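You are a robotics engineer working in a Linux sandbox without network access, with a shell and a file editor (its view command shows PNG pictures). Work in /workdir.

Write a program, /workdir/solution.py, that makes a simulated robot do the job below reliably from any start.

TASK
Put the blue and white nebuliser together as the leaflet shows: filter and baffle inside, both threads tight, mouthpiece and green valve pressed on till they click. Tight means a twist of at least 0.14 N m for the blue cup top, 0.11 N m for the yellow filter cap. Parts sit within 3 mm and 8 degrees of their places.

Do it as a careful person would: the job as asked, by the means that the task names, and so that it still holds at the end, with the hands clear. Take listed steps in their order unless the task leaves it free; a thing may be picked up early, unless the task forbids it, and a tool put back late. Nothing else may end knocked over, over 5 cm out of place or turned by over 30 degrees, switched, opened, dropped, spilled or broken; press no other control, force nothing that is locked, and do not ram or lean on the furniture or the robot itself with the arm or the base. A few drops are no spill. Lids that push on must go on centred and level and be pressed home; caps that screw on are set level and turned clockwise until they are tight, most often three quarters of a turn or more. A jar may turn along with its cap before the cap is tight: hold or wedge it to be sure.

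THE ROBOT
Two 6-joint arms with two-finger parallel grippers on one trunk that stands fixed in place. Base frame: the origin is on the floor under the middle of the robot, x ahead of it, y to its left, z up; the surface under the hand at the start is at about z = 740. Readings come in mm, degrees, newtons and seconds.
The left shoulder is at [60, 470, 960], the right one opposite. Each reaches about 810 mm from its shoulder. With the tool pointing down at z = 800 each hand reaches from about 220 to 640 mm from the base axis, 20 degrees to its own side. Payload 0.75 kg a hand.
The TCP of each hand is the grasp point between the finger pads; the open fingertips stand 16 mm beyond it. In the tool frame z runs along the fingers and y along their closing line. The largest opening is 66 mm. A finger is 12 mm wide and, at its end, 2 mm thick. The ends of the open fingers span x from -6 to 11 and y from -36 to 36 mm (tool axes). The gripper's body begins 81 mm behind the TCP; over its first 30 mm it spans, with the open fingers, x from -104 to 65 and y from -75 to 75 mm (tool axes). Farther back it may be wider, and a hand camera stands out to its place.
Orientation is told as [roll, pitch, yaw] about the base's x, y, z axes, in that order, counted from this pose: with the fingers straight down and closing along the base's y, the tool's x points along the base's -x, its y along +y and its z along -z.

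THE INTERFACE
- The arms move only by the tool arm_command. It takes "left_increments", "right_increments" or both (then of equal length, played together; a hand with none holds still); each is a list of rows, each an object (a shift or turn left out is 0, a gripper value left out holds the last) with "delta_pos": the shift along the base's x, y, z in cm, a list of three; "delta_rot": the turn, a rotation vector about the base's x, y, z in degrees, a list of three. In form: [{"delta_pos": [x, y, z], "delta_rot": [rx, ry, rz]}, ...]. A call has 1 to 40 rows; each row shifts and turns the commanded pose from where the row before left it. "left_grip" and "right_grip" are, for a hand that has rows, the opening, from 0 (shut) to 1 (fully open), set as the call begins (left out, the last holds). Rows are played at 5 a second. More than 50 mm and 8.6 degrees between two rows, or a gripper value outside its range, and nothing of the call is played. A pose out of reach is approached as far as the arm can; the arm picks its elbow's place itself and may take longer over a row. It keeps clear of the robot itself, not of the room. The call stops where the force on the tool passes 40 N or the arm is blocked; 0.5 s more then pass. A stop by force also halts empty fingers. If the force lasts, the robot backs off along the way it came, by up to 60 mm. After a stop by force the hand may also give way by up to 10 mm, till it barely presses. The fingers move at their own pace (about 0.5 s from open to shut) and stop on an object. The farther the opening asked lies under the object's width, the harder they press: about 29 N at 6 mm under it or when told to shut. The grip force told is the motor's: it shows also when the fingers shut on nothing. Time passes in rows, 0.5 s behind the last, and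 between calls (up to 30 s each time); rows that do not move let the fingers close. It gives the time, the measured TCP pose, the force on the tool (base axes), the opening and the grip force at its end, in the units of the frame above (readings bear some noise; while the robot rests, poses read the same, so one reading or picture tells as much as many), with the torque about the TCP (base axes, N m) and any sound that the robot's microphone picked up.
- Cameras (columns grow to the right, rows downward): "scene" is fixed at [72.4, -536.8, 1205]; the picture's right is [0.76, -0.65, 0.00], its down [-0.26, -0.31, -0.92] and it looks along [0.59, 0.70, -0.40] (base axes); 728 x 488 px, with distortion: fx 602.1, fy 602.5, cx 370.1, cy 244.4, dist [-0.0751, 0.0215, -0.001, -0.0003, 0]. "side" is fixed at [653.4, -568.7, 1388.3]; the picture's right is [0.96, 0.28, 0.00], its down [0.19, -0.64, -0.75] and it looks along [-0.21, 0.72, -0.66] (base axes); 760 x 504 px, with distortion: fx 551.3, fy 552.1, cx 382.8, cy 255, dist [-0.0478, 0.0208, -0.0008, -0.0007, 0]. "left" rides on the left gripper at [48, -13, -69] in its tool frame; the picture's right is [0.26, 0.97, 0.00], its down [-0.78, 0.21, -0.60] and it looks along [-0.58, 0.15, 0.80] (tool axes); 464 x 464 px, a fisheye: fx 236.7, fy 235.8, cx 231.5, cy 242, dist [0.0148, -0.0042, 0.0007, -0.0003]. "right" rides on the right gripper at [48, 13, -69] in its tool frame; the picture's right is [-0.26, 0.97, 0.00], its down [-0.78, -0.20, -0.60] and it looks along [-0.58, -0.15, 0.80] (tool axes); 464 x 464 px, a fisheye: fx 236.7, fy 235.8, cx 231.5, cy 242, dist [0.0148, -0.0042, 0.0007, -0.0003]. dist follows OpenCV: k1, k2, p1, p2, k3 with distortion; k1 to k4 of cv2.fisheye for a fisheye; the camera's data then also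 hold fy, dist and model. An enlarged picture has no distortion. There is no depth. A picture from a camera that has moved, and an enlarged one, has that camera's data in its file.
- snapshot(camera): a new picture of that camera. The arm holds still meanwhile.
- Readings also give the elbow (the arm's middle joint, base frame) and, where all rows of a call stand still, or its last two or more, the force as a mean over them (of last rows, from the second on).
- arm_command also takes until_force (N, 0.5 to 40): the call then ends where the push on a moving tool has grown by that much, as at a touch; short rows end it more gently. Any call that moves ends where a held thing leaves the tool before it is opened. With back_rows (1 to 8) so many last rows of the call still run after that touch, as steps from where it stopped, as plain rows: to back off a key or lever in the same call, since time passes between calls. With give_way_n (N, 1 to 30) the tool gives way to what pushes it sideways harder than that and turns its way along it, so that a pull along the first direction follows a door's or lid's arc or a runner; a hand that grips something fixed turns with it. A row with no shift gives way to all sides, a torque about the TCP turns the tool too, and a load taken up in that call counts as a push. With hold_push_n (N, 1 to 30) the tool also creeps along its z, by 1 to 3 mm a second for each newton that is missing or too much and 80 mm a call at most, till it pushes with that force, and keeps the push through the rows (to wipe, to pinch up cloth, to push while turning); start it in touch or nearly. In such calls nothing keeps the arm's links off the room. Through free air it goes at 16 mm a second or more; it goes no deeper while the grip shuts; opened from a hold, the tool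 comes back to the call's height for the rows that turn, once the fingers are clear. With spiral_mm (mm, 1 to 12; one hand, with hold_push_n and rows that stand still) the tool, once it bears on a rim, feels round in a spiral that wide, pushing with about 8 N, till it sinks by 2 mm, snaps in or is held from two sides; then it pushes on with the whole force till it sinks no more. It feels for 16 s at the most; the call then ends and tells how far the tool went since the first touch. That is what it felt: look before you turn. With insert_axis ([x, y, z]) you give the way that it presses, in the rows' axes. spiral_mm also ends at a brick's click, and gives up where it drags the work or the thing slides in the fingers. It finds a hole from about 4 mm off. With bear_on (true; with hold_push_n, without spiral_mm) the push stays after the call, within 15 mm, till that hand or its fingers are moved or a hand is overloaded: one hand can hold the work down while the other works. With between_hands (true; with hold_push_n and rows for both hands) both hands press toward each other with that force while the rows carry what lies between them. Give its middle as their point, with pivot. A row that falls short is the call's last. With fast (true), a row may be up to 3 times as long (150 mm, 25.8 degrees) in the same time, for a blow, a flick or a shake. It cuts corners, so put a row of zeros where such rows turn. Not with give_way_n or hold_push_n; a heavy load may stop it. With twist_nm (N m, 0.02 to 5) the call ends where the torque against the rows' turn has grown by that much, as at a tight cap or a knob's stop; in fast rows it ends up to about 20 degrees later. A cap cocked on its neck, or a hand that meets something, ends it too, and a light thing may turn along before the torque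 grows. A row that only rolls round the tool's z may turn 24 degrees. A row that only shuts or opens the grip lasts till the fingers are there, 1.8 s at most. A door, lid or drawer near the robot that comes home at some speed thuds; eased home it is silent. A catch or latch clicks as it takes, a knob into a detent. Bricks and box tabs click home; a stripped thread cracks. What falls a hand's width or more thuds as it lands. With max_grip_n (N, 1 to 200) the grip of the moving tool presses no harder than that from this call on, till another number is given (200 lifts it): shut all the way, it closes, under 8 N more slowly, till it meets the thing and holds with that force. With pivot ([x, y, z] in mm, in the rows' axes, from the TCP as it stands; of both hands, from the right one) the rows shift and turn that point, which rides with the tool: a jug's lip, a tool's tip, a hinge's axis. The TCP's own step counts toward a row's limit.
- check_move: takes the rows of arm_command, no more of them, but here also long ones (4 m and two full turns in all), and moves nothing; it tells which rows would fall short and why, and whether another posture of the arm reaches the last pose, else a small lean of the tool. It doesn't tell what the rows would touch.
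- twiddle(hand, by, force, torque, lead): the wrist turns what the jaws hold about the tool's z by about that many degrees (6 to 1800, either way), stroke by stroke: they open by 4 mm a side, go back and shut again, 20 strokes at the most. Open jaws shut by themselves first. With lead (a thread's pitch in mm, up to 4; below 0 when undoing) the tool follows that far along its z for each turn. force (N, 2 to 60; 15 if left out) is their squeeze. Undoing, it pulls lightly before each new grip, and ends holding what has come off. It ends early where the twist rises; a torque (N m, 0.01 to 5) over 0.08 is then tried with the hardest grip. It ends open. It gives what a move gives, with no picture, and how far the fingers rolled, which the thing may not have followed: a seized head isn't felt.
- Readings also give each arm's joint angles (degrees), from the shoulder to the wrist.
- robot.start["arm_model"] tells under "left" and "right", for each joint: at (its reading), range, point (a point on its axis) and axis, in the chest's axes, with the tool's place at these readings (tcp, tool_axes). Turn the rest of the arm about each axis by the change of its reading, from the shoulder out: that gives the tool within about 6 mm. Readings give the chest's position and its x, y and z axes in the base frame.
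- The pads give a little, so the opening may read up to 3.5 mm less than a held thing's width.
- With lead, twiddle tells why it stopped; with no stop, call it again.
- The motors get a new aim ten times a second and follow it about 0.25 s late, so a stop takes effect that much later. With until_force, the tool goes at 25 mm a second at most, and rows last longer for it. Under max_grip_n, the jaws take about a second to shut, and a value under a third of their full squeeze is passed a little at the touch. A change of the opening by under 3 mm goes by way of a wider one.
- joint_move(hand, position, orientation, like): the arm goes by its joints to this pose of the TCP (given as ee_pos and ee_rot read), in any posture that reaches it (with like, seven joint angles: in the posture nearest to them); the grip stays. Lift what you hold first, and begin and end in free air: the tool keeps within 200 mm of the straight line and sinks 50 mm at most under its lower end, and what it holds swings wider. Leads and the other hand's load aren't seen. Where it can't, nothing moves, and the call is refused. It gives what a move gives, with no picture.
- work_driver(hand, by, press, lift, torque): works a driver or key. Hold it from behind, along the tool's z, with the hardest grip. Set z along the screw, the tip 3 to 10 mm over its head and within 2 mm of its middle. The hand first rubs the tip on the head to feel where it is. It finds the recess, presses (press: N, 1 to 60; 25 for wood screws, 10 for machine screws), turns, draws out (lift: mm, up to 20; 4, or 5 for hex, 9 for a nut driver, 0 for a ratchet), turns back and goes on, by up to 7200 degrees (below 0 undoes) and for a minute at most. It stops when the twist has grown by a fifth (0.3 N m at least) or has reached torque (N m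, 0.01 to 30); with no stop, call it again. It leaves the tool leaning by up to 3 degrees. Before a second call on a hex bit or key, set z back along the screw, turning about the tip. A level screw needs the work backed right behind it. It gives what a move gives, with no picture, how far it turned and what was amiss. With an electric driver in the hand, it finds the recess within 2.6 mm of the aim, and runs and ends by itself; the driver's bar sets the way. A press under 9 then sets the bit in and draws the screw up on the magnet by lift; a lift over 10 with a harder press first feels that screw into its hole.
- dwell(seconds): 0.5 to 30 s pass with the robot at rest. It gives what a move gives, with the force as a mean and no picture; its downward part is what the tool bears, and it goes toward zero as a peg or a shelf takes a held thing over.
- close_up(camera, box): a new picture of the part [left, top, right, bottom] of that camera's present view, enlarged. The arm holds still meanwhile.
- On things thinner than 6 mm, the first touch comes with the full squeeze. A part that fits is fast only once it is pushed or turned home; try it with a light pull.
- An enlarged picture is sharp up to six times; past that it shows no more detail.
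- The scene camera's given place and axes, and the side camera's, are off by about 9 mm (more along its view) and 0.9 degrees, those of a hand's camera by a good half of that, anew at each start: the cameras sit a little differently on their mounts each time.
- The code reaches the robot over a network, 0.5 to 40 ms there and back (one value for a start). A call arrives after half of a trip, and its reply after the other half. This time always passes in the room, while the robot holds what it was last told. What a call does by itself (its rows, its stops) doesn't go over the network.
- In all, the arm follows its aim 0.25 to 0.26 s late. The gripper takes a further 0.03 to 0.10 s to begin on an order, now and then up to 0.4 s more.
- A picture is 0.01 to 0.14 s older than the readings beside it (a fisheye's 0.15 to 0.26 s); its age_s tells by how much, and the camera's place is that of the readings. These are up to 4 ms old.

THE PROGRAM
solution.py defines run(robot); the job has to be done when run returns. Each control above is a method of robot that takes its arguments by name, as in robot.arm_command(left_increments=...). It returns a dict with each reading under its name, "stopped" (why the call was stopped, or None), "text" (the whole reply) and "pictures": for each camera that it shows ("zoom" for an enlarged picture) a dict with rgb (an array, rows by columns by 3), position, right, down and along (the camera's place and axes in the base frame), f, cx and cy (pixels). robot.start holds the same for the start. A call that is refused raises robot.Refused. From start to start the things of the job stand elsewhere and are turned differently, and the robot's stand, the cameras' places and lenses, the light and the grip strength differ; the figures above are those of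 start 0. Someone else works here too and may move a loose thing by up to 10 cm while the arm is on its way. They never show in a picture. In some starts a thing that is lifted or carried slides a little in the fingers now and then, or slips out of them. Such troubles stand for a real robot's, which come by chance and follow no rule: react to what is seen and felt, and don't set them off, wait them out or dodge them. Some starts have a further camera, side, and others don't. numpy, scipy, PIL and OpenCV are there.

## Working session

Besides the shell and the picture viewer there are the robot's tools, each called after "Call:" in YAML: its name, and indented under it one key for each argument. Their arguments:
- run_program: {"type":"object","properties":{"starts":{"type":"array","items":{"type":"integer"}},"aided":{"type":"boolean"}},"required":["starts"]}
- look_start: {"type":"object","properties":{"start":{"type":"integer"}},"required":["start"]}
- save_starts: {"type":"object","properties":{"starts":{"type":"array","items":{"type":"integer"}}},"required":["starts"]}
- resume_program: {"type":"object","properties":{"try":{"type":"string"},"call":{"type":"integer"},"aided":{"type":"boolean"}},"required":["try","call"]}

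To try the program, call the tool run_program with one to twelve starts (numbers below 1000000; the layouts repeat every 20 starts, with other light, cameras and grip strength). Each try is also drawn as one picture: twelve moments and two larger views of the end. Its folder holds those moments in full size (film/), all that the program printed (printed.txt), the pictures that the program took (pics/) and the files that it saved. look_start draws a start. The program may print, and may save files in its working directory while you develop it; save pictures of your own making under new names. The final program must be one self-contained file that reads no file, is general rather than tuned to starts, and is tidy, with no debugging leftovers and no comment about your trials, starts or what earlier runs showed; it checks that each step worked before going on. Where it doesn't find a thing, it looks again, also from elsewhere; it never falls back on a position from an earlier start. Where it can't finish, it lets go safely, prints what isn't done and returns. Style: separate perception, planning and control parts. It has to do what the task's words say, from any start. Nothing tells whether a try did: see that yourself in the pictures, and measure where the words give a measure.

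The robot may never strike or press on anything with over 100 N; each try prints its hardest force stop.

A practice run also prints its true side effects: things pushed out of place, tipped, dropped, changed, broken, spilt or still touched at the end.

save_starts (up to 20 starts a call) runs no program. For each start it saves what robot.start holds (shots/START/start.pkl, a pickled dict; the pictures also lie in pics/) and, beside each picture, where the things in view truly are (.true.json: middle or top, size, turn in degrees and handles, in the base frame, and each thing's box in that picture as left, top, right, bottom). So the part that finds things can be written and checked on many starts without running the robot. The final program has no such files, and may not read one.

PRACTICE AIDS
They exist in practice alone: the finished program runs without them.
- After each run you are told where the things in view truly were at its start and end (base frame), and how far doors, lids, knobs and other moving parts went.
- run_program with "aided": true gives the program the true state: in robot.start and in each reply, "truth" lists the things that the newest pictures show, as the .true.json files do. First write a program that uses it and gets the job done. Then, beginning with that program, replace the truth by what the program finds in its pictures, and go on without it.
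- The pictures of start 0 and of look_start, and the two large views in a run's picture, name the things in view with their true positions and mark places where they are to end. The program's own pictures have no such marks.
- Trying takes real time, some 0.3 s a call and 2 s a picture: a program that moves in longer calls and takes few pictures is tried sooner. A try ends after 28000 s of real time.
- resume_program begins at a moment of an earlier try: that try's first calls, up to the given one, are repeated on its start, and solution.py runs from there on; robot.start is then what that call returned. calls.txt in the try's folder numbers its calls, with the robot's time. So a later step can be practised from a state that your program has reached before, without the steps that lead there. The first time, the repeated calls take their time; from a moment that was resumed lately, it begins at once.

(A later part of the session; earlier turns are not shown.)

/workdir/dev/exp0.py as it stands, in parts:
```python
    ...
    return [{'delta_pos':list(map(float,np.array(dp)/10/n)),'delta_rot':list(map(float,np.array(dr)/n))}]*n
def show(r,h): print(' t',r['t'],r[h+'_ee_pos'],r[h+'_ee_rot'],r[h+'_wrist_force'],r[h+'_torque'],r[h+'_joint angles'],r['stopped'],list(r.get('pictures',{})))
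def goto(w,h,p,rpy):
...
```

View /tmp/a.png

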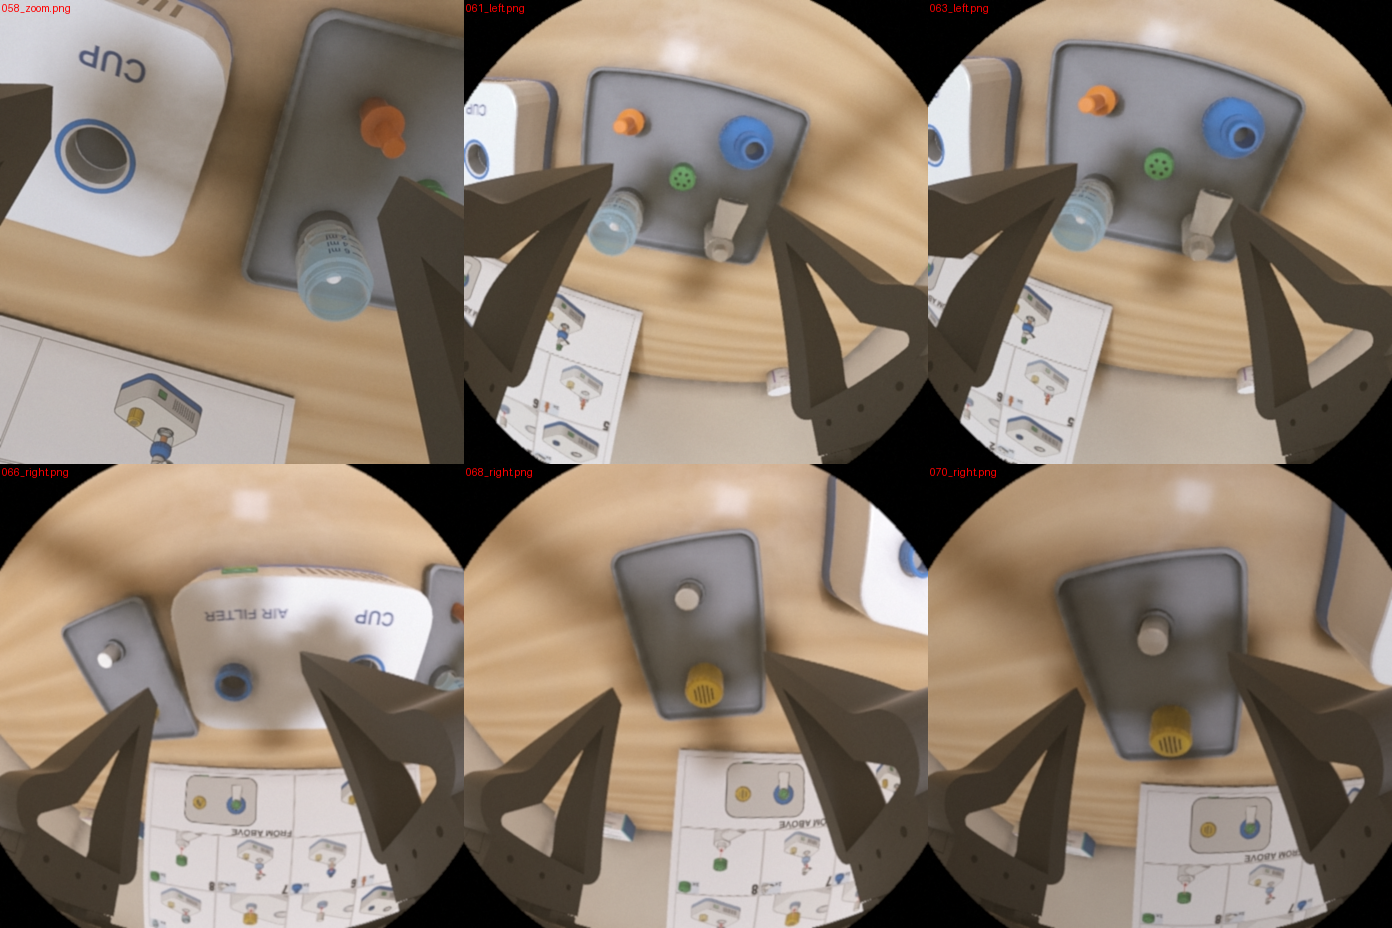

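```bash
cd /workdir; cat > dev/util.py <<'EOF'
import numpy as np, pickle, os, sys, time
from scipy.spatial.transform import Rotation as Rot
R0=np.diag([-1.,1,-1])
def rotm(rpy): return Rot.from_euler('xyz',rpy,degrees=True).as_matrix()@R0
LOG=[]
class W:
    def __init__(s,robot):
        s.r=robot; s.last=robot.start; LOG.append(('start',{},robot.start))
        s.cmd={h:[np.array(s.last[h+'_ee_pos']),rotm(s.last[h+'_ee_rot'])] for h in('left','right')}
    def __getattr__(s,n):
        def f(**k):
            r=getattr(s.r,n)(**k); LOG.append((n,k,r))
            if 'left_ee_pos' in r: s.last=r
            return r
        return f
def rows(dp,dr,step=30,n=None):
    n=n or max(1,int(np.ceil(max(np.linalg.norm(dp)/step,np.linalg.norm(dr)/7))))
    return [{'delta_pos':list(map(float,np.array(dp)/10/n)),'delta_rot':list(map(float,np.array(dr)/n))}]*n
def show(r,h):
    extra=[l for l in r['text'].split('\n') if not any(l.startswith(k) for k in ('t:','left_','right_','chest','left joints','right joints'))]
    print(' t',r['t'],r[h+'_ee_pos'],r[h+'_ee_rot'],r[h+'_wrist_force'],r[h+'_torque'],r[h+'_gripper_width'],r[h+'_grip_force'],r['stopped'],extra)
def goto(w,h,p,rpy,step=30,**k):
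    R=rotm(rpy) if np.size(rpy)==3 else rpy
    dp=np.array(p)-w.cmd[h][0]; dr=Rot.from_matrix(R@w.cmd[h][1].T).as_rotvec(degrees=True)
    w.cmd[h]=[np.array(p,float),R]
    r=w.arm_command(**{h+'_increments':rows(dp,dr,step)},**k); print('goto',np.round(p,1),end=''); show(r,h); return r
def dump(): pickle.dump(LOG,open('log.pkl','wb'))
def proj(c,P):
    d=np.array(P)-c['position']; return np.array([d@c['right'],d@c['down']])/(d@c['along'])*c['f']+[c['cx'],c['cy']]
def truth(r,name): return [t for t in r['truth'] if name in t['name']][0]
EOF
cat > solution.py <<'EOF'
import sys; sys.path.insert(0,'/workdir/dev')
from util import *
def run(robot):
    w=W(robot); st=robot.start
    goto(w,'left',[250,380,1000],[0,0,0]); goto(w,'right',[250,-330,1000],[0,0,0])
    t0=time.time()
    for cam in('scene','side'):
        c=st['pictures'][cam]
        for t in st['truth']:
            u=proj(c,t['centre']); s=max(t['size'])*0.65*c['f']/np.linalg.norm(np.array(t['centre'])-c['position'])
            s=max(s,40)
            try: w.close_up(camera=cam,box=[int(u[0]-s),int(u[1]-s),int(u[0]+s),int(u[1]+s)])
            except robot.Refused as e: print(e)
    print('time',time.time()-t0)
    dump()
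EOF
```

```text
(no output)
```

Call:
run_program:
  starts: [16,6,9]
  aided: true

```text
start 16: the program ran to its end; ended at 5 s after 22 calls; force stops 0; side effects: none; picture: runs/004_start16/film.png
truly, at the start (base frame, mm): nebuliser compressor middle [519.0, -3.0, 776.0], turned -92.0 degrees; white air filter middle [505.0, -205.0, 756.0], turned -90.0 degrees; medicine cup middle [585.0, 147.0, 775.0], turned -90.0 degrees; orange baffle middle [503.0, 147.0, 769.0], turned -90.0 degrees; yellow filter cap middle [585.0, -205.0, 757.0], turned -90.0 degrees; blue cup top middle [503.0, 240.0, 764.0], turned -90.0 degrees; white mouthpiece middle [580.0, 240.0, 765.0], turned -90.0 degrees; green valve cap middle [545.0, 195.0, 752.0], turned -90.0 degrees; air filter tray middle [545.0, -205.0, 746.0], turned -90.0 degrees; nebuliser parts tray middle [545.0, 195.0, 748.0], turned -90.0 degrees
truly, at the end (base frame, mm): nebuliser compressor middle [519.0, -3.0, 776.0], turned -92.0 degrees; white air filter middle [505.0, -205.0, 756.0], turned -90.0 degrees; medicine cup middle [585.0, 147.0, 775.0], turned -90.0 degrees; orange baffle middle [503.0, 147.0, 769.0], turned -90.0 degrees; yellow filter cap middle [585.0, -205.0, 757.0], turned -90.0 degrees; blue cup top middle [503.0, 240.0, 764.0], turned -90.0 degrees; white mouthpiece middle [580.0, 240.0, 765.0], turned -90.0 degrees; green valve cap middle [545.0, 195.0, 752.0], turned -90.0 degrees; air filter tray middle [545.0, -205.0, 746.0], turned -90.0 degrees; nebuliser parts tray middle [545.0, 195.0, 748.0], turned -90.0 degrees
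goto [ 250  380 1000] t 2.4 [249.5, 379.3, 1004.5] [-0.3, -0.1, 0.0] [1.5, -0.4, 1.0] [0.06, 0.07, 0.0] 66.0 0.0 None []
goto [ 250 -330 1000] t 4.3 [251.1, -328.4, 1004.6] [0.5, 0.0, 0.1] [2.1, 2.0, 0.3] [0.09, -0.11, 0.0] 66.0 0.1 None []
time 24.558930158615112

start 6: the program ran to its end; ended at 5 s after 22 calls; force stops 0; side effects: none; picture: runs/004_start6/film.png
truly, at the start (base frame, mm): nebuliser compressor middle [564.0, -37.0, 776.0], turned -81.0 degrees; white air filter middle [505.0, -205.0, 756.0], turned -90.0 degrees; medicine cup middle [585.0, 147.0, 775.0], turned -90.0 degrees; orange baffle middle [503.0, 147.0, 769.0], turned -90.0 degrees; yellow filter cap middle [585.0, -205.0, 757.0], turned -90.0 degrees; blue cup top middle [503.0, 240.0, 764.0], turned -90.0 degrees; white mouthpiece middle [580.0, 240.0, 765.0], turned -90.0 degrees; green valve cap middle [545.0, 195.0, 752.0], turned -90.0 degrees; nebuliser parts tray middle [545.0, 195.0, 748.0], turned -90.0 degrees; air filter tray middle [545.0, -205.0, 746.0], turned -90.0 degrees
truly, at the end (base frame, mm): nebuliser compressor middle [564.0, -37.0, 776.0], turned -81.0 degrees; white air filter middle [505.0, -205.0, 756.0], turned -90.0 degrees; medicine cup middle [585.0, 147.0, 775.0], turned -90.0 degrees; orange baffle middle [503.0, 147.0, 769.0], turned -90.0 degrees; yellow filter cap middle [585.0, -205.0, 757.0], turned -90.0 degrees; blue cup top middle [503.0, 240.0, 764.0], turned -90.0 degrees; white mouthpiece middle [580.0, 240.0, 765.0], turned -90.0 degrees; green valve cap middle [545.0, 195.0, 752.0], turned -90.0 degrees; air filter tray middle [545.0, -205.0, 746.0], turned -90.0 degrees; nebuliser parts tray middle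 [545.0, 195.0, 748.0], turned -90.0 degrees
goto [ 250  380 1000] t 2.6 [250.0, 378.3, 1006.2] [-0.7, -0.5, 0.0] [1.3, -0.4, 0.4] [0.0, -0.1, -0.01] 66.0 0.0 None []
goto [ 250 -330 1000] t 4.7 [253.2, -328.6, 1007.0] [0.1, 0.1, 0.0] [0.8, 1.6, 0.8] [-0.05, 0.08, 0.01] 66.0 0.2 None []
time 24.45280361175537

start 9: the program ran to its end; ended at 5 s after 22 calls; force stops 0; side effects: none; picture: runs/004_start9/film.png
truly, at the start (base frame, mm): nebuliser compressor middle [542.0, -27.0, 776.0], turned -115.0 degrees; white air filter middle [505.0, -205.0, 756.0], turned -90.0 degrees; medicine cup middle [585.0, 147.0, 775.0], turned -90.0 degrees; orange baffle middle [503.0, 147.0, 769.0], turned -90.0 degrees; yellow filter cap middle [585.0, -205.0, 757.0], turned -90.0 degrees; blue cup top middle [503.0, 240.0, 764.0], turned -90.0 degrees; white mouthpiece middle [580.0, 240.0, 765.0], turned -90.0 degrees; green valve cap middle [545.0, 195.0, 752.0], turned -90.0 degrees; air filter tray middle [545.0, -205.0, 746.0], turned -90.0 degrees; nebuliser parts tray middle [545.0, 195.0, 748.0], turned -90.0 degrees
truly, at the end (base frame, mm): nebuliser compressor middle [542.0, -27.0, 776.0], turned -115.0 degrees; white air filter middle [505.0, -205.0, 756.0], turned -90.0 degrees; medicine cup middle [585.0, 147.0, 775.0], turned -90.0 degrees; orange baffle middle [503.0, 147.0, 769.0], turned -90.0 degrees; yellow filter cap middle [585.0, -205.0, 757.0], turned -90.0 degrees; blue cup top middle [503.0, 240.0, 764.0], turned -90.0 degrees; white mouthpiece middle [580.0, 240.0, 765.0], turned -90.0 degrees; green valve cap middle [545.0, 195.0, 752.0], turned -90.0 degrees; air filter tray middle [545.0, -205.0, 746.0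], turned -90.0 degrees; nebuliser parts tray middle [545.0, 195.0, 748.0], turned -90.0 degrees
goto [ 250  380 1000] t 2.2 [249.6, 379.5, 1003.7] [-0.2, 0.2, 0.1] [2.7, 0.1, 1.0] [0.06, 0.1, 0.01] 65.9 0.1 None []
goto [ 250 -330 1000] t 4.1 [248.9, -331.0, 1001.2] [0.2, 0.1, 0.0] [1.1, 0.3, 1.1] [-0.11, 0.05, 0.01] 65.9 0.1 None []
507 is not a number from 0 to 488
time 23.08168315887451
```

```bash
cd /workdir/runs/004_start16/pics; ls *zoom.png; python3 - <<'EOF'
from PIL import Image
import glob
for run in ('004_start16','004_start6','004_start9'):
    fs=sorted(glob.glob(f'/workdir/runs/{run}/pics/*zoom.png'))
    W=Image.new('RGB',(1600,800))
    for j,f in enumerate(fs[:8]):
        i=Image.open(f); w,h=i.size; i=i.crop(((w-h)//2,0,(w+h)//2,h)).resize((400,400),Image.LANCZOS)
        W.paste(i,(j%4*400,j//4*400))
    W.save(f'/tmp/{run}.png')
EOF
```

```text
003_zoom.png
004_zoom.png
005_zoom.png
006_zoom.png
007_zoom.png
008_zoom.png
009_zoom.png
010_zoom.png
011_zoom.png
012_zoom.png
013_zoom.png
014_zoom.png
015_zoom.png
016_zoom.png
017_zoom.png
018_zoom.png
019_zoom.png
020_zoom.png
021_zoom.png
022_zoom.png
```

View /tmp/004_start16.png

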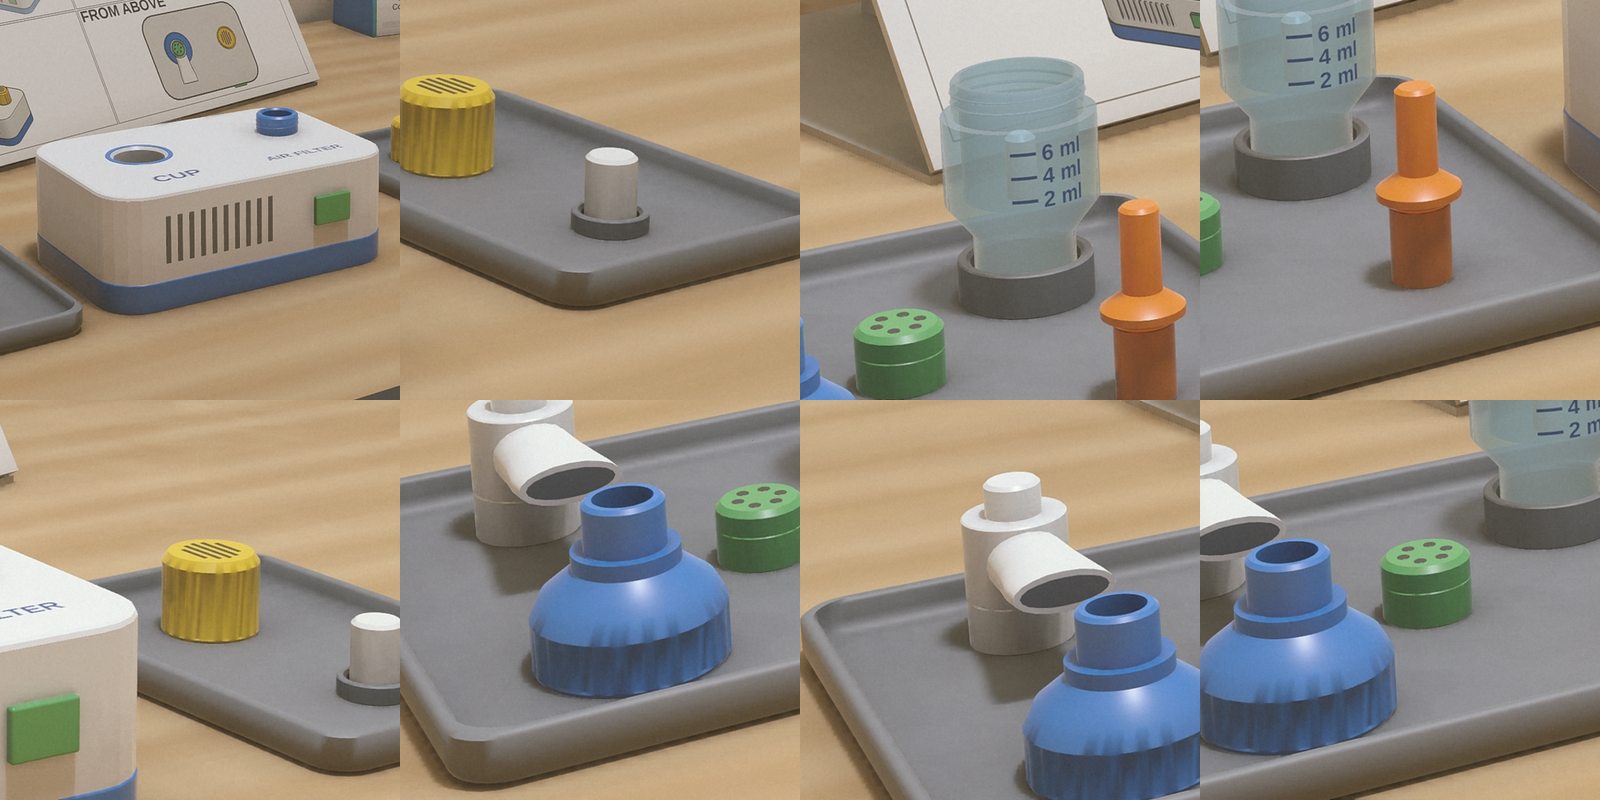

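View /tmp/004_start6.png

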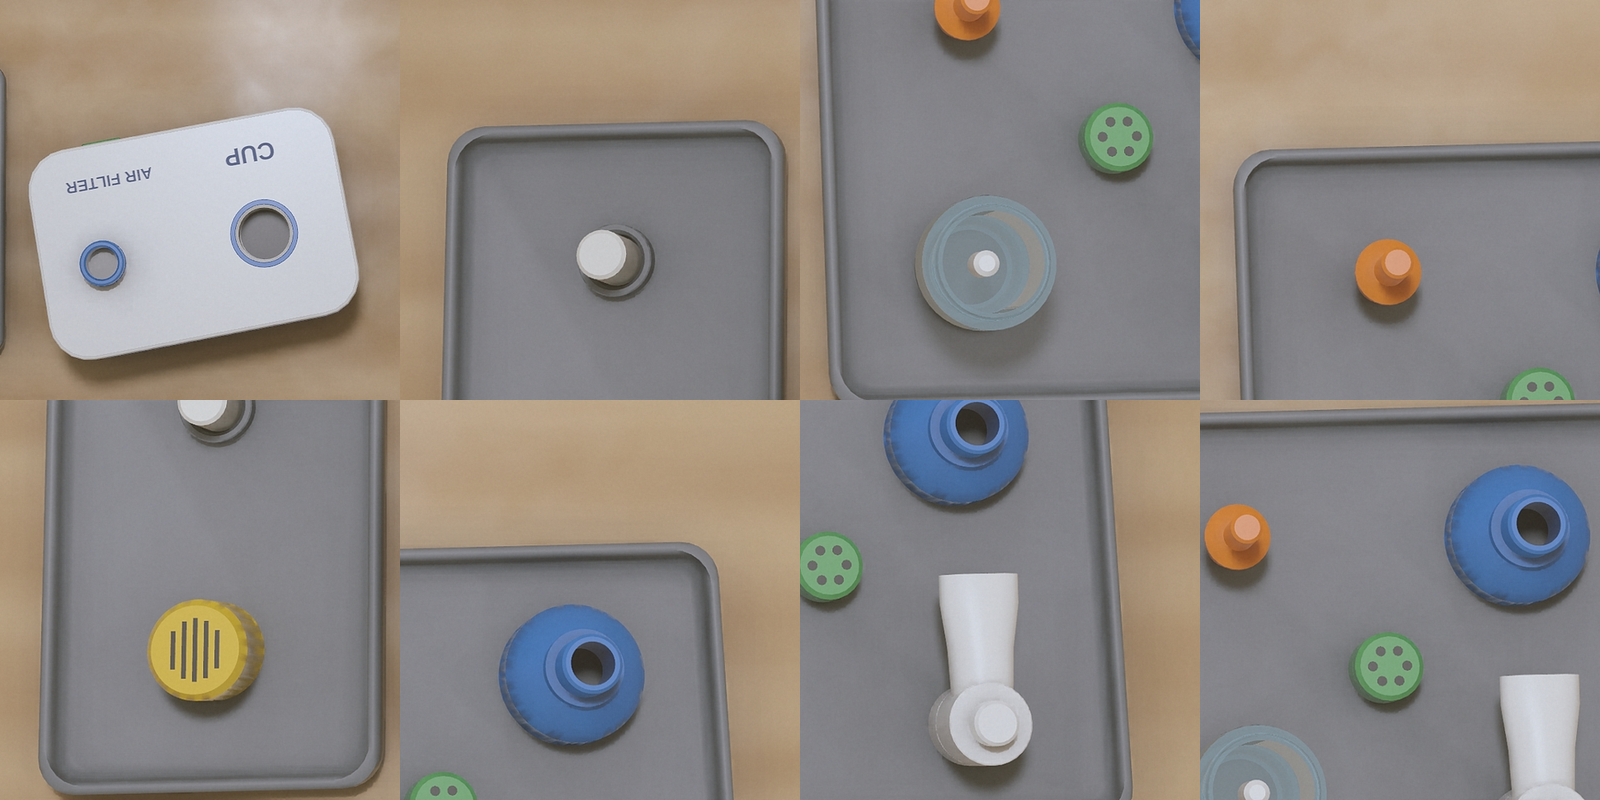

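```bash
cd /workdir; cat > solution.py <<'EOF'
import sys; sys.path.insert(0,'/workdir/dev')
from util import *
def run(robot):
    w=W(robot); st=robot.start
    goto(w,'right',[250,-330,1000],[0,0,0])
    P=np.array([380,30,880.]); h='left'
    def rep(tag):
        r=w.last; e=np.array(r[h+'_ee_pos'])-w.cmd[h][0]
        print(tag,np.round(w.cmd[h][0]-P,1),'err',np.round(e,1),r[h+'_ee_rot'],r[h+'_wrist_force'],r[h+'_torque'],r[h+'_joint angles'])
    def step(d,n=1):
        w.cmd[h][0]=w.cmd[h][0]+d; w.arm_command(left_increments=rows(d,[0,0,0],n=n)); rep('s')
    goto(w,h,P,[0,0,0]); rep('g')
    for i in range(2): w.dwell(seconds=1); rep('dwell')
    for ax in range(3):
        for sg,n in((1,6),(-1,12),(1,6)):
            for i in range(n): step(np.eye(3)[ax]*sg*1.5)
    for ax in range(3):
        for sg in(1,-1):
            for n in (1,5):
                step(np.eye(3)[ax]*sg*30,n); step(-np.eye(3)[ax]*sg*30,n)
    dump()
EOF
```

```text
(no output)
```

Call:
run_program:
  starts: [0]
  aided: true

```text
start 0: the program ran to its end; ended at 86 s after 100 calls; force stops 0; side effects: none; picture: runs/005_start0/film.png
truly, at the start (base frame, mm): nebuliser compressor middle [524.0, -33.0, 776.0], turned -98.0 degrees; white air filter middle [505.0, -205.0, 756.0], turned -90.0 degrees; medicine cup middle [590.0, 135.0, 775.0], turned -90.0 degrees; orange baffle middle [508.0, 136.0, 769.0], turned -90.0 degrees; yellow filter cap middle [585.0, -205.0, 757.0], turned -90.0 degrees; blue cup top middle [508.0, 229.0, 764.0], turned -90.0 degrees; white mouthpiece middle [585.0, 228.0, 765.0], turned -90.0 degrees; green valve cap middle [550.0, 184.0, 752.0], turned -90.0 degrees; nebuliser parts tray middle [550.0, 184.0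, 748.0], turned -90.0 degrees; air filter tray middle [545.0, -205.0, 746.0], turned -90.0 degrees
truly, at the end (base frame, mm): nebuliser compressor middle [524.0, -33.0, 776.0], turned -98.0 degrees; white air filter middle [505.0, -205.0, 756.0], turned -90.0 degrees; medicine cup middle [590.0, 135.0, 775.0], turned -90.0 degrees; orange baffle middle [508.0, 136.0, 769.0], turned -90.0 degrees; yellow filter cap middle [585.0, -205.0, 757.0], turned -90.0 degrees; blue cup top middle [508.0, 229.0, 764.0], turned -90.0 degrees; white mouthpiece middle [585.0, 228.0, 765.0], turned -90.0 degrees; green valve cap middle [550.0, 184.0, 752.0], turned -90.0 degrees; nebuliser parts tray middle [550.0, 184.0, 748.0], turned -90.0 degrees; air filter tray middle [545.0, -205.0, 746.0], turned -90.0 degrees; nebuliser leaflet middle [814.0, -61.0, 873.0], turned -100.0 degrees
4] [-1.7, 3.8, -0.8] [-0.07, -0.02, 0.01] [53.9, 43.1, 0.0, 58.7, -0.3, 78.4, 54.4]
s [-30.   0.   0.] err [ -0.1   3.1 -13.4] [1.3, 0.5, 0.0] [3.3, -4.4, -1.2] [0.11, 0.06, -0.01] [56.6, 40.7, 0.0, 65.3, -0.3, 75.4, 56.6]
s [0. 0. 0.] err [-2.3  2.5 -2.3] [0.3, -0.2, 0.1] [-3.8, 4.5, -0.2] [-0.09, -0.06, -0.01] [54.1, 42.8, 0.0, 59.2, -0.3, 78.1, 54.2]
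s [ 0. 30.  0.] err [  0.4   2.6 -11.8] [1.2, 0.5, 0.3] [3.9, -4.3, 0.2] [0.02, 0.03, 0.0] [51.9, 39.1, 0.0, 67.8, -0.3, 74.3, 52.2]
s [0. 0. 0.] err [-2.3  2.7 -0.7] [0.3, -0.2, -0.3] [-2.9, 3.6, -0.7] [-0.04, -0.09, 0.02] [54.1, 42.7, 0.0, 59.0, -0.3, 78.4, 53.8]
s [ 0. 30.  0.] err [ -3.6   0.9 -12.4] [1.2, 0.5, 0.1] [3.8, -4.3, -0.5] [0.08, 0.06, 0.01] [52.4, 39.1, 0.0, 68.0, -0.3, 74.3, 52.5]
s [0. 0. 0.] err [-1.3  2.9 -2. ] [0.3, -0.2, -0.1] [-3.4, 3.8, 0.1] [-0.1, -0.04, -0.01] [54.0, 42.9, 0.0, 58.9, -0.3, 78.3, 54.0]
s [  0. -30.   0.] err [-2.1  2.1 -3.1] [0.3, -0.2, -0.2] [-3.0, 4.2, -1.4] [-0.01, 0.0, -0.03] [55.9, 50.0, 0.0, 45.8, -0.3, 84.3, 55.6]
s [0. 0. 0.] err [ -1.5   1.4 -14.1] [1.2, 0.5, 0.3] [4.3, -4.7, -0.2] [0.03, 0.03, 0.02] [54.1, 44.9, 0.0, 57.6, -0.3, 78.8, 54.4]
s [  0. -30.   0.] err [ 0.   2.8 -2.1] [0.3, -0.2, 0.0] [-3.3, 4.7, -0.7] [-0.07, -0.03, -0.01] [55.7, 50.0, 0.0, 45.6, -0.3, 84.5, 55.7]
s [0. 0. 0.] err [ -3.7   1.3 -14.1] [1.3, 0.5, 0.1] [3.6, -4.7, -1.2] [0.07, 0.0, 0.02] [54.3, 44.6, 0.0, 58.1, -0.3, 78.7, 54.4]
s [ 0.  0. 30.] err [ -5.2   3.4 -17.5] [1.6, 0.7, 0.1] [0.2, -0.9, -1.6] [-0.03, -0.05, -0.01] [54.3, 43.0, 0.0, 56.0, -0.3, 82.7, 54.4]
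s [0. 0. 0.] err [-3.4  1.1 -1.2] [0.3, -0.2, 0.0] [1.3, -1.9, 0.7] [0.08, 0.06, 0.01] [54.3, 42.9, 0.0, 58.9, -0.3, 78.4, 54.4]
s [ 0.  0. 30.] err [ -5.    3.4 -17.6] [1.6, 0.7, 0.1] [0.3, 0.0, -2.4] [-0.08, -0.03, 0.0] [54.3, 42.9, 0.0, 56.1, -0.3, 82.7, 54.4]
s [0. 0. 0.] err [-1.5  0.2  2.5] [0.0, -0.4, 0.0] [0.1, -0.4, 1.5] [0.05, 0.04, -0.03] [54.2, 42.9, 0.0, 58.2, -0.3, 78.7, 54.2]
s [  0.   0. -30.] err [-1.6  0.3  1.3] [0.0, -0.4, 0.0] [0.3, -0.8, 0.6] [0.07, 0.03, 0.02] [54.2, 44.6, 0.0, 61.1, -0.3, 74.1, 54.2]
s [0. 0. 0.] err [ -4.8   4.7 -18.7] [1.7, 0.8, 0.0] [0.8, -0.8, -2.0] [-0.03, -0.03, 0.01] [54.2, 44.4, 0.0, 59.4, -0.3, 78.0, 54.2]
s [  0.   0. -30.] err [-1.9  1.2  1.8] [-0.1, -0.5, 0.0] [-0.2, -0.2, -0.2] [0.06, 0.05, 0.02] [54.2, 44.4, 0.0, 61.4, -0.3, 74.0, 54.2]
s [0. 0. 0.] err [ -4.2   4.3 -17.3] [1.6, 0.7, 0.0] [0.0, 0.1, -2.3] [-0.03, 0.0, -0.01] [54.2, 44.4, 0.0, 59.1, -0.3, 78.2, 54.2]
```

```bash
cd /workdir; cut -c1-150 runs/005_start0/printed.txt | tr -d ',' | tr -s ' '
```

```text
goto [ 250 -330 1000] t 2.4 [249.8 -327.9 1003.9] [0.1 0.2 0.2] [1.4 1.1 -0.3] [-0.03 0.05 -0.03] 65.9 0.0 None []
goto [380. 30. 880.] t 4.7 [377.8 36.0 876.8] [0.3 0.1 0.0] [-2.5 4.2 -1.1] [0.12 0.03 -0.04] 65.9 0.0 None []
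g [0. 0. 0.] err [-2.2 6. -3.2] [0.3 0.1 0.0] [-2.5 4.2 -1.1] [0.12 0.03 -0.04] [53.8 42.3 0.0 60.2 -0.1 77.8 53.8]
dwell [0. 0. 0.] err [-1.8 5.4 -3.7] [0.2 0.0 0.0] [-2.3 3.8 0.2] [0.05 0.05 -0.02] [53.8 42.5 0.0 60.0 -0.1 77.7 53.8]
dwell [0. 0. 0.] err [-1.6 5.2 -3.6] [0.2 0.0 0.0] [-2.4 3.0 0.1] [0.07 0.06 -0.04] [53.8 42.5 0.0 60.0 -0.1 77.7 53.8]
s [1.5 0. 0. ] err [-2.1 3.5 -2.6] [0.0 -0.1 0.0] [-2.7 3.4 -0.3] [-0.08 -0.02 0.01] [53.8 42.8 0.0 59.2 -0.1 77.9 53.8]
s [3. 0. 0.] err [-2.6 2.6 -2.7] [0.2 -0.1 0.0] [-3.4 3.3 -0.1] [-0.09 -0.05 0.0] [53.8 43.2 0.0 58.5 -0.2 78.4 53.8]
s [4.5 0. 0. ] err [-3.7 2.2 -2.9] [0.2 -0.1 0.0] [-2.8 3.3 0.4] [-0.15 0.0 -0.01] [53.8 43.3 0.0 58.3 -0.2 78.5 53.8]
s [6. 0. 0.] err [-3. 2. -2.1] [0.2 -0.2 0.0] [-3.6 3.9 -0.2] [-0.11 -0.04 0.05] [53.7 43.6 0.0 57.6 -0.2 78.8 53.7]
s [7.5 0. 0. ] err [-3.5 1.8 -1.8] [0.2 -0.2 0.0] [-3.1 3.8 -0.7] [-0.09 -0.06 0.04] [53.6 43.8 0.0 57.2 -0.2 79.0 53.6]
s [9. 0. 0.] err [-4.2 1.4 -2. ] [0.2 -0.1 0.0] [-3.5 4.5 -0.2] [-0.07 -0.07 0.01] [53.5 44.1 0.0 56.8 -0.2 79.2 53.5]
s [7.5 0. 0. ] err [-1.7 2. -1.7] [0.2 -0.1 0.0] [-2.9 2.9 -0.1] [-0.02 -0.03 -0.01] [53.4 44.1 0.0 56.7 -0.2 79.4 53.4]
s [6. 0. 0.] err [-0.3 2.2 -2.1] [0.2 -0.1 0.0] [1.0 -1.9 0.4] [0.08 0.08 0.01] [53.4 44.0 0.0 56.8 -0.2 79.3 53.4]
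s [4.5 0. 0. ] err [-0.2 2.4 -3.5] [0.4 0.0 0.0] [1.9 -2.5 1.0] [0.01 0.09 0.0] [53.5 44.0 0.0 57.1 -0.2 79.2 53.6]
s [3. 0. 0.] err [ 0.8 2.5 -4.3] [0.4 0.0 0.0] [2.1 -2.3 1.6] [0.04 0.07 -0.01] [53.6 44.0 0.0 57.3 -0.2 79.0 53.6]
s [1.5 0. 0. ] err [-0.3 2.5 -7.2] [0.6 0.1 0.0] [1.8 -3.5 0.3] [0.04 0.09 -0.01] [53.8 44.0 0.0 57.9 -0.2 78.7 53.8]
s [0. 0. 0.] err [ 0.4 3.1 -8.6] [0.7 0.2 0.0] [2.6 -4.3 0.3] [0.07 0.07 0.03] [53.8 44.0 0.0 58.2 -0.2 78.5 53.9]
s [-1.5 0. 0. ] err [ 0.2 3.4 -10.4] [0.9 0.4 0.0] [3.3 -4.4 0.0] [0.06 0.06 -0.01] [54.0 44.0 0.0 58.6 -0.2 78.4 54.0]
s [-3. 0. 0.] err [ -0.3 3.9 -12.8] [1.1 0.5 0.0] [3.1 -4.2 -0.8] [0.04 0.09 0.04] [54.1 43.9 0.0 59.2 -0.2 78.1 54.1]
s [-4.5 0. 0. ] err [ -0.6 3.8 -14.4] [1.3 0.6 0.0] [4.5 -5.3 -0.8] [0.06 0.06 0.02] [54.2 43.9 0.0 59.5 -0.2 78.0 54.3]
s [-6. 0. 0.] err [ -0.7 4.4 -14.9] [1.3 0.6 0.0] [3.6 -5.6 -0.6] [0.06 0.09 0.0] [54.4 43.7 0.0 60.0 -0.2 77.8 54.4]
s [-7.5 0. 0. ] err [ -0.5 4.6 -14.4] [1.3 0.6 0.0] [4.2 -5.3 0.1] [0.06 0.06 0.01] [54.5 43.4 0.0 60.5 -0.2 77.6 54.5]
s [-9. 0. 0.] err [ -0.9 3.3 -14.2] [1.3 0.6 0.0] [3.4 -4.5 -0.7] [0.0 0.05 -0.04] [54.7 43.3 0.0 60.5 -0.2 77.6 54.7]
s [-7.5 0. 0. ] err [ -2.4 3.2 -14.1] [1.3 0.6 0.0] [0.3 -1.2 -1.2] [-0.08 -0.01 0.0] [54.7 43.3 0.0 60.5 -0.2 77.6 54.7]
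s [-6. 0. 0.] err [ -3.8 3.2 -13.8] [1.3 0.6 0.0] [1.1 -1.0 -0.9] [-0.05 -0.02 0.03] [54.7 43.3 0.0 60.4 -0.2 77.6 54.7]
s [-4.5 0. 0. ] err [ -4.9 3.5 -12.8] [1.3 0.6 0.0] [-0.2 1.4 -0.8] [-0.1 -0.06 0.04] [54.7 43.3 0.0 60.3 -0.2 77.8 54.7]
s [-3. 0. 0.] err [ -4.9 2.8 -10.6] [1.1 0.4 0.0] [-1.8 1.1 -1.6] [-0.06 -0.04 0.02] [54.6 43.3 0.0 59.9 -0.2 78.0 54.6]
s [-1.5 0. 0. ] err [-4.6 1.7 -8.4] [0.8 0.3 0.0] [-1.2 2.3 -1.2] [-0.06 0.0 -0.01] [54.5 43.3 0.0 59.4 -0.2 78.1 54.5]
s [0. 0. 0.] err [-3.7 1.1 -5.4] [0.5 0.0 0.0] [-2.1 2.6 -0.3] [-0.08 -0.04 0.0] [54.3 43.3 0.0 58.7 -0.2 78.4 54.4]
s [0. 1.5 0. ] err [-3.2 0.1 -5.2] [0.5 0.0 0.0] [-0.1 -0.2 -0.6] [-0.02 0.03 -0.01] [54.2 43.3 0.0 58.7 -0.2 78.4 54.3]
s [0. 3. 0.] err [-2.5 0.5 -6.7] [0.7 0.1 0.0] [2.2 -3.4 1.2] [0.09 0.09 0.0] [54.1 43.3 0.0 59.1 -0.2 78.3 54.1]
s [0. 4.5 0. ] err [-2.8 1.1 -9.7] [0.9 0.3 0.0] [3.6 -4.3 0.9] [0.07 0.06 -0.02] [54.0 43.3 0.0 59.7 -0.2 78.0 54.0]
s [0. 6. 0.] err [ -3.5 1.2 -13. ] [1.2 0.5 0.0] [3.5 -4.6 -0.1] [0.08 0.06 -0.01] [53.9 43.3 0.0 60.4 -0.3 77.6 53.9]
s [0. 7.5 0. ] err [ -3.2 1.6 -14.2] [1.3 0.6 0.0] [4.1 -4.6 -1.1] [0.01 0.04 -0.02] [53.8 43.2 0.0 60.9 -0.3 77.4 53.8]
s [0. 9. 0.] err [ -3.7 0.9 -13.8] [1.3 0.6 0.0] [3.6 -5.6 -0.2] [0.07 0.07 0.0] [53.8 42.9 0.0 61.3 -0.3 77.2 53.8]
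s [0. 7.5 0. ] err [ -3.7 2.3 -13.7] [1.3 0.6 0.0] [2.3 -1.0 -0.2] [0.05 0.04 0.0] [53.8 42.9 0.0 61.3 -0.3 77.2 53.8]
s [0. 6. 0.] err [ -3.3 3.4 -12.4] [1.1 0.5 0.0] [0.1 1.1 -0.8] [-0.09 -0.04 0.0] [53.8 42.9 0.0 61.0 -0.3 77.3 53.8]
s [0. 4.5 0. ] err [-2.7 3.6 -9.9] [1.0 0.4 0.0] [-1.1 2.1 -0.5] [-0.03 -0.06 0.0] [53.8 42.9 0.0 60.5 -0.3 77.6 53.8]
s [0. 3. 0.] err [-2. 4.6 -8.5] [0.9 0.3 0.0] [-1.1 1.2 -0.9] [-0.09 -0.01 -0.01] [53.8 42.9 0.0 60.3 -0.3 77.8 53.8]
s [0. 1.5 0. ] err [-1.4 4.9 -6.4] [0.7 0.1 0.0] [-2.8 2.3 -1.2] [-0.08 0.01 0.02] [53.8 42.9 0.0 59.9 -0.3 77.9 53.8]
s [0. 0. 0.] err [-0.5 3.7 -2.6] [0.3 -0.1 0.0] [-3.7 4.3 -0.6] [-0.1 -0.07 -0.01] [53.9 42.9 0.0 59.1 -0.3 78.3 53.9]
s [ 0. -1.5 0. ] err [-1.5 3.8 -2. ] [0.3 -0.2 0.0] [-2.8 4.1 -0.5] [-0.11 0.01 0.0] [54.0 42.9 0.0 58.9 -0.3 78.3 54.1]
s [ 0. -3. 0.] err [-0.8 4.2 -2.4] [0.2 -0.2 0.0] [-3.7 5.0 -0.2] [-0.1 -0.05 0.01] [54.1 43.3 0.0 58.3 -0.3 78.6 54.1]
s [ 0. -4.5 0. ] err [-0.7 3.5 -1.3] [0.2 -0.2 0.0] [-2.8 3.3 -0.3] [-0.08 -0.04 0.01] [54.2 43.7 0.0 57.4 -0.3 79.0 54.2]
s [ 0. -6. 0.] err [-0.8 3.8 -1.6] [0.2 -0.2 0.0] [-3.3 4.5 -0.5] [-0.1 -0.05 0.0] [54.3 43.9 0.0 57.0 -0.3 79.2 54.3]
s [ 0. -7.5 0. ] err [-0.3 4.1 -2.2] [0.3 -0.1 0.0] [-2.6 4.1 -0.3] [-0.1 -0.03 0.0] [54.3 44.4 0.0 56.3 -0.3 79.6 54.4]
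s [ 0. -9. 0.] err [-0.2 4.1 -2.7] [0.3 -0.2 0.1] [-2.4 4.6 -0.4] [-0.05 -0.04 -0.01] [54.4 44.7 0.0 55.8 -0.3 79.7 54.4]
s [ 0. -7.5 0. ] err [-0.5 2.4 -2.7] [0.3 -0.2 0.0] [-0.5 -1.2 1.6] [0.01 0.05 -0.05] [54.4 44.6 0.0 55.8 -0.3 79.7 54.5]
s [ 0. -6. 0.] err [-0.7 1.7 -3.4] [0.4 -0.1 0.0] [2.0 -1.8 1.0] [0.09 0.06 0.0] [54.4 44.6 0.0 56.0 -0.3 79.7 54.5]
s [ 0. -4.5 0. ] err [-1.5 0.9 -5.1] [0.5 0.0 0.0] [2.6 -3.7 0.4] [0.04 0.04 0.02] [54.4 44.6 0.0 56.3 -0.3 79.5 54.5]
s [ 0. -3. 0.] err [-2.8 1.2 -8.8] [0.8 0.2 0.0] [2.2 -3.7 0.3] [0.06 0.06 -0.01] [54.4 44.6 0.0 57.1 -0.3 79.1 54.5]
s [ 0. -1.5 0. ] err [ -3.3 0.8 -10.9] [1.0 0.3 0.0] [2.5 -4.5 0.3] [0.04 0.05 0.02] [54.4 44.6 0.0 57.5 -0.3 79.0 54.5]
s [0. 0. 0.] err [ -4.1 1.2 -14.3] [1.3 0.5 0.0] [4.0 -5.2 -0.3] [0.07 0.06 0.01] [54.4 44.6 0.0 58.3 -0.3 78.5 54.4]
s [0. 0. 1.5] err [ -4.1 1.2 -15.6] [1.3 0.5 0.0] [3.1 -4.2 -0.3] [0.0 0.0 0.03] [54.3 44.5 0.0 58.3 -0.3 78.5 54.4]
s [0. 0. 3.] err [ -4.4 1.6 -16.5] [1.3 0.6 0.0] [1.8 -3.4 -2.1] [-0.08 -0.02 0.01] [54.3 44.4 0.0 58.3 -0.3 78.7 54.4]
s [0. 0. 4.5] err [ -4.6 2.6 -17.5] [1.5 0.7 0.0] [1.3 -0.7 -1.4] [-0.11 -0.02 0.02] [54.3 44.4 0.0 58.3 -0.3 79.0 54.3]
s [0. 0. 6.] err [ -4.1 2.4 -17.1] [1.4 0.6 0.0] [1.8 -2.5 -1.4] [-0.08 -0.02 0.02] [54.3 44.2 0.0 58.3 -0.3 79.0 54.3]
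s [0. 0. 7.5] err [ -4.8 3.7 -18. ] [1.7 0.8 0.0] [0.7 0.1 -1.6] [-0.04 -0.02 0.01] [54.3 44.2 0.0 58.2 -0.3 79.4 54.3]
s [0. 0. 9.] err [ -4.8 3.7 -19. ] [1.7 0.8 0.0] [1.1 -1.3 -1.8] [-0.07 -0.08 -0.01] [54.3 44.2 0.0 58.2 -0.3 79.5 54.3]
s [0. 0. 7.5] err [ -4.7 3.7 -17. ] [1.6 0.8 0.0] [1.3 -2.5 -0.2] [0.07 0.03 0.01] [54.3 44.1 0.0 58.1 -0.3 79.5 54.3]
s [0. 0. 6.] err [ -4.6 3.6 -15.3] [1.6 0.8 0.0] [1.7 -3.6 -0.5] [0.08 0.02 0.0] [54.3 44.1 0.0 58.1 -0.3 79.5 54.3]
s [0. 0. 4.5] err [ -3.9 2.9 -13.5] [1.4 0.6 0.0] [2.0 -2.6 -0.6] [0.07 0.05 -0.01] [54.3 44.1 0.0 58.1 -0.3 79.3 54.3]
s [0. 0. 3.] err [ -3.3 2. -12.2] [1.1 0.4 0.0] [1.9 -2.7 -0.1] [0.05 0.09 0.01] [54.2 44.1 0.0 58.2 -0.3 79.0 54.3]
s [0. 0. 1.5] err [ -3. 1.7 -10.6] [1.0 0.3 0.0] [2.2 -3.9 -1.0] [0.05 0.04 -0.01] [54.2 44.0 0.0 58.2 -0.3 78.9 54.3]
s [0. 0. 0.] err [-3.1 1.6 -9.9] [0.9 0.3 0.0] [2.3 -4.6 0.4] [0.09 0.05 -0.01] [54.2 44.0 0.0 58.4 -0.3 78.5 54.3]
s [ 0. 0. -1.5] err [-3. 1.5 -8.6] [0.8 0.2 0.0] [3.3 -4.1 -0.4] [0.06 0.07 -0.04] [54.2 44.0 0.0 58.5 -0.3 78.3 54.3]
s [ 0. 0. -3.] err [-2.8 1.3 -7.3] [0.8 0.2 0.0] [2.5 -3.3 0.2] [0.07 0.07 0.0] [54.2 44.0 0.0 58.6 -0.3 78.2 54.3]
s [ 0. 0. -4.5] err [-2.4 1.2 -6.1] [0.7 0.1 0.0] [1.3 -3.1 0.1] [0.09 0.04 0.02] [54.2 44.0 0.0 58.6 -0.3 78.0 54.3]
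s [ 0. 0. -6.] err [-2.4 1.1 -5.4] [0.7 0.1 0.0] [2.5 -3.4 1.2] [0.06 0.09 0.0] [54.2 44.0 0.0 58.8 -0.3 77.8 54.3]
s [ 0. 0. -7.5] err [-2.5 1. -4.9] [0.6 0.0 0.0] [2.1 -2.5 0.2] [0.05 0.06 0.02] [54.2 44.0 0.0 59.0 -0.3 77.6 54.3]
s [ 0. 0. -9.] err [-2.1 0.5 -3.6] [0.4 -0.1 0.0] [3.0 -2.0 0.5] [0.07 0.05 0.0] [54.2 43.9 0.0 59.0 -0.3 77.3 54.3]
s [ 0. 0. -7.5] err [-2.1 0.6 -5.2] [0.4 -0.1 0.0] [0.8 -1.8 -0.5] [-0.05 -0.03 0.01] [54.2 43.9 0.0 59.1 -0.3 77.3 54.3]
s [ 0. 0. -6.] err [-2.1 0.7 -6.7] [0.4 -0.1 0.0] [1.6 -1.1 -1.4] [-0.05 -0.04 0.02] [54.2 43.9 0.0 59.1 -0.3 77.3 54.3]
s [ 0. 0. -4.5] err [-2.8 1.8 -8.2] [0.7 0.1 0.0] [-1.2 0.1 -1.3] [-0.08 -0.02 0.01] [54.2 44.0 0.0 59.1 -0.3 77.7 54.2]
s [ 0. 0. -3.] err [-3. 2.3 -9.5] [0.9 0.2 0.0] [-0.6 0.2 -0.8] [-0.12 0.01 0.01] [54.2 43.9 0.0 59.0 -0.3 77.9 54.2]
s [ 0. 0. -1.5] err [ -3.2 2.6 -10.8] [1.0 0.3 0.0] [-0.2 0.9 -1.8] [-0.07 -0.06 -0.01] [54.2 43.9 0.0 59.0 -0.3 78.0 54.2]
s [0. 0. 0.] err [ -3.6 2.6 -10.9] [1.1 0.4 0.0] [-1.9 2.2 -1.4] [-0.07 -0.08 0.01] [54.2 43.9 0.0 58.7 -0.3 78.4 54.2]
s [30. 0. 0.] err [-0.2 4.5 -2.4] [0.3 -0.2 0.4] [-2.7 4.5 -1.2] [-0.1 -0.03 -0.01] [51.3 47.7 0.0 50.1 -0.3 82.3 51.7]
s [0. 0. 0.] err [ -2.3 2.2 -14.1] [1.2 0.5 -0.4] [2.7 -6.2 -0.5] [0.06 0.0 -0.02] [54.2 44.6 0.0 58.2 -0.3 78.5 53.8]
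s [30. 0. 0.] err [-2.9 2.3 -1.7] [0.3 -0.2 0.1] [-2.7 3.9 0.4] [-0.04 -0.04 0.0] [51.7 47.6 0.0 50.1 -0.3 82.4 51.8]
s [0. 0. 0.] err [ -1.1 3.3 -14.5] [1.3 0.6 -0.1] [3.6 -5.3 -0.2] [0.05 0.04 0.0] [54.0 44.7 0.0 58.1 -0.3 78.7 53.9]
s [-30. 0. 0.] err [ -2.2 0. -12.9] [1.3 0.5 -0.3] [3.1 -4.1 -0.9] [0.06 0.0 -0.02] [56.9 40.9 0.0 64.7 -0.3 75.7 56.7]
s [0. 0. 0.] err [-0.3 2.8 -2.3] [0.3 -0.2 0.4] [-1.7 3.8 -0.8] [-0.07 -0.02 0.01] [53.9 43.1 0.0 58.7 -0.3 78.4 54.4]
s [-30. 0. 0.] err [ -0.1 3.1 -13.4] [1.3 0.5 0.0] [3.3 -4.4 -1.2] [0.11 0.06 -0.01] [56.6 40.7 0.0 65.3 -0.3 75.4 56.6]
s [0. 0. 0.] err [-2.3 2.5 -2.3] [0.3 -0.2 0.1] [-3.8 4.5 -0.2] [-0.09 -0.06 -0.01] [54.1 42.8 0.0 59.2 -0.3 78.1 54.2]
s [ 0. 30. 0.] err [ 0.4 2.6 -11.8] [1.2 0.5 0.3] [3.9 -4.3 0.2] [0.02 0.03 0.0] [51.9 39.1 0.0 67.8 -0.3 74.3 52.2]
s [0. 0. 0.] err [-2.3 2.7 -0.7] [0.3 -0.2 -0.3] [-2.9 3.6 -0.7] [-0.04 -0.09 0.02] [54.1 42.7 0.0 59.0 -0.3 78.4 53.8]
s [ 0. 30. 0.] err [ -3.6 0.9 -12.4] [1.2 0.5 0.1] [3.8 -4.3 -0.5] [0.08 0.06 0.01] [52.4 39.1 0.0 68.0 -0.3 74.3 52.5]
s [0. 0. 0.] err [-1.3 2.9 -2. ] [0.3 -0.2 -0.1] [-3.4 3.8 0.1] [-0.1 -0.04 -0.01] [54.0 42.9 0.0 58.9 -0.3 78.3 54.0]
s [ 0. -30. 0.] err [-2.1 2.1 -3.1] [0.3 -0.2 -0.2] [-3.0 4.2 -1.4] [-0.01 0.0 -0.03] [55.9 50.0 0.0 45.8 -0.3 84.3 55.6]
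s [0. 0. 0.] err [ -1.5 1.4 -14.1] [1.2 0.5 0.3] [4.3 -4.7 -0.2] [0.03 0.03 0.02] [54.1 44.9 0.0 57.6 -0.3 78.8 54.4]
s [ 0. -30. 0.] err [ 0. 2.8 -2.1] [0.3 -0.2 0.0] [-3.3 4.7 -0.7] [-0.07 -0.03 -0.01] [55.7 50.0 0.0 45.6 -0.3 84.5 55.7]
s [0. 0. 0.] err [ -3.7 1.3 -14.1] [1.3 0.5 0.1] [3.6 -4.7 -1.2] [0.07 0.0 0.02] [54.3 44.6 0.0 58.1 -0.3 78.7 54.4]
s [ 0. 0. 30.] err [ -5.2 3.4 -17.5] [1.6 0.7 0.1] [0.2 -0.9 -1.6] [-0.03 -0.05 -0.01] [54.3 43.0 0.0 56.0 -0.3 82.7 54.4]
s [0. 0. 0.] err [-3.4 1.1 -1.2] [0.3 -0.2 0.0] [1.3 -1.9 0.7] [0.08 0.06 0.01] [54.3 42.9 0.0 58.9 -0.3 78.4 54.4]
s [ 0. 0. 30.] err [ -5. 3.4 -17.6] [1.6 0.7 0.1] [0.3 0.0 -2.4] [-0.08 -0.03 0.0] [54.3 42.9 0.0 56.1 -0.3 82.7 54.4]
s [0. 0. 0.] err [-1.5 0.2 2.5] [0.0 -0.4 0.0] [0.1 -0.4 1.5] [0.05 0.04 -0.03] [54.2 42.9 0.0 58.2 -0.3 78.7 54.2]
s [ 0. 0. -30.] err [-1.6 0.3 1.3] [0.0 -0.4 0.0] [0.3 -0.8 0.6] [0.07 0.03 0.02] [54.2 44.6 0.0 61.1 -0.3 74.1 54.2]
s [0. 0. 0.] err [ -4.8 4.7 -18.7] [1.7 0.8 0.0] [0.8 -0.8 -2.0] [-0.03 -0.03 0.01] [54.2 44.4 0.0 59.4 -0.3 78.0 54.2]
s [ 0. 0. -30.] err [-1.9 1.2 1.8] [-0.1 -0.5 0.0] [-0.2 -0.2 -0.2] [0.06 0.05 0.02] [54.2 44.4 0.0 61.4 -0.3 74.0 54.2]
s [0. 0. 0.] err [ -4.2 4.3 -17.3] [1.6 0.7 0.0] [0.0 0.1 -2.3] [-0.03 0.0 -0.01] [54.2 44.4 0.0 59.1 -0.3 78.2 54.2]
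```

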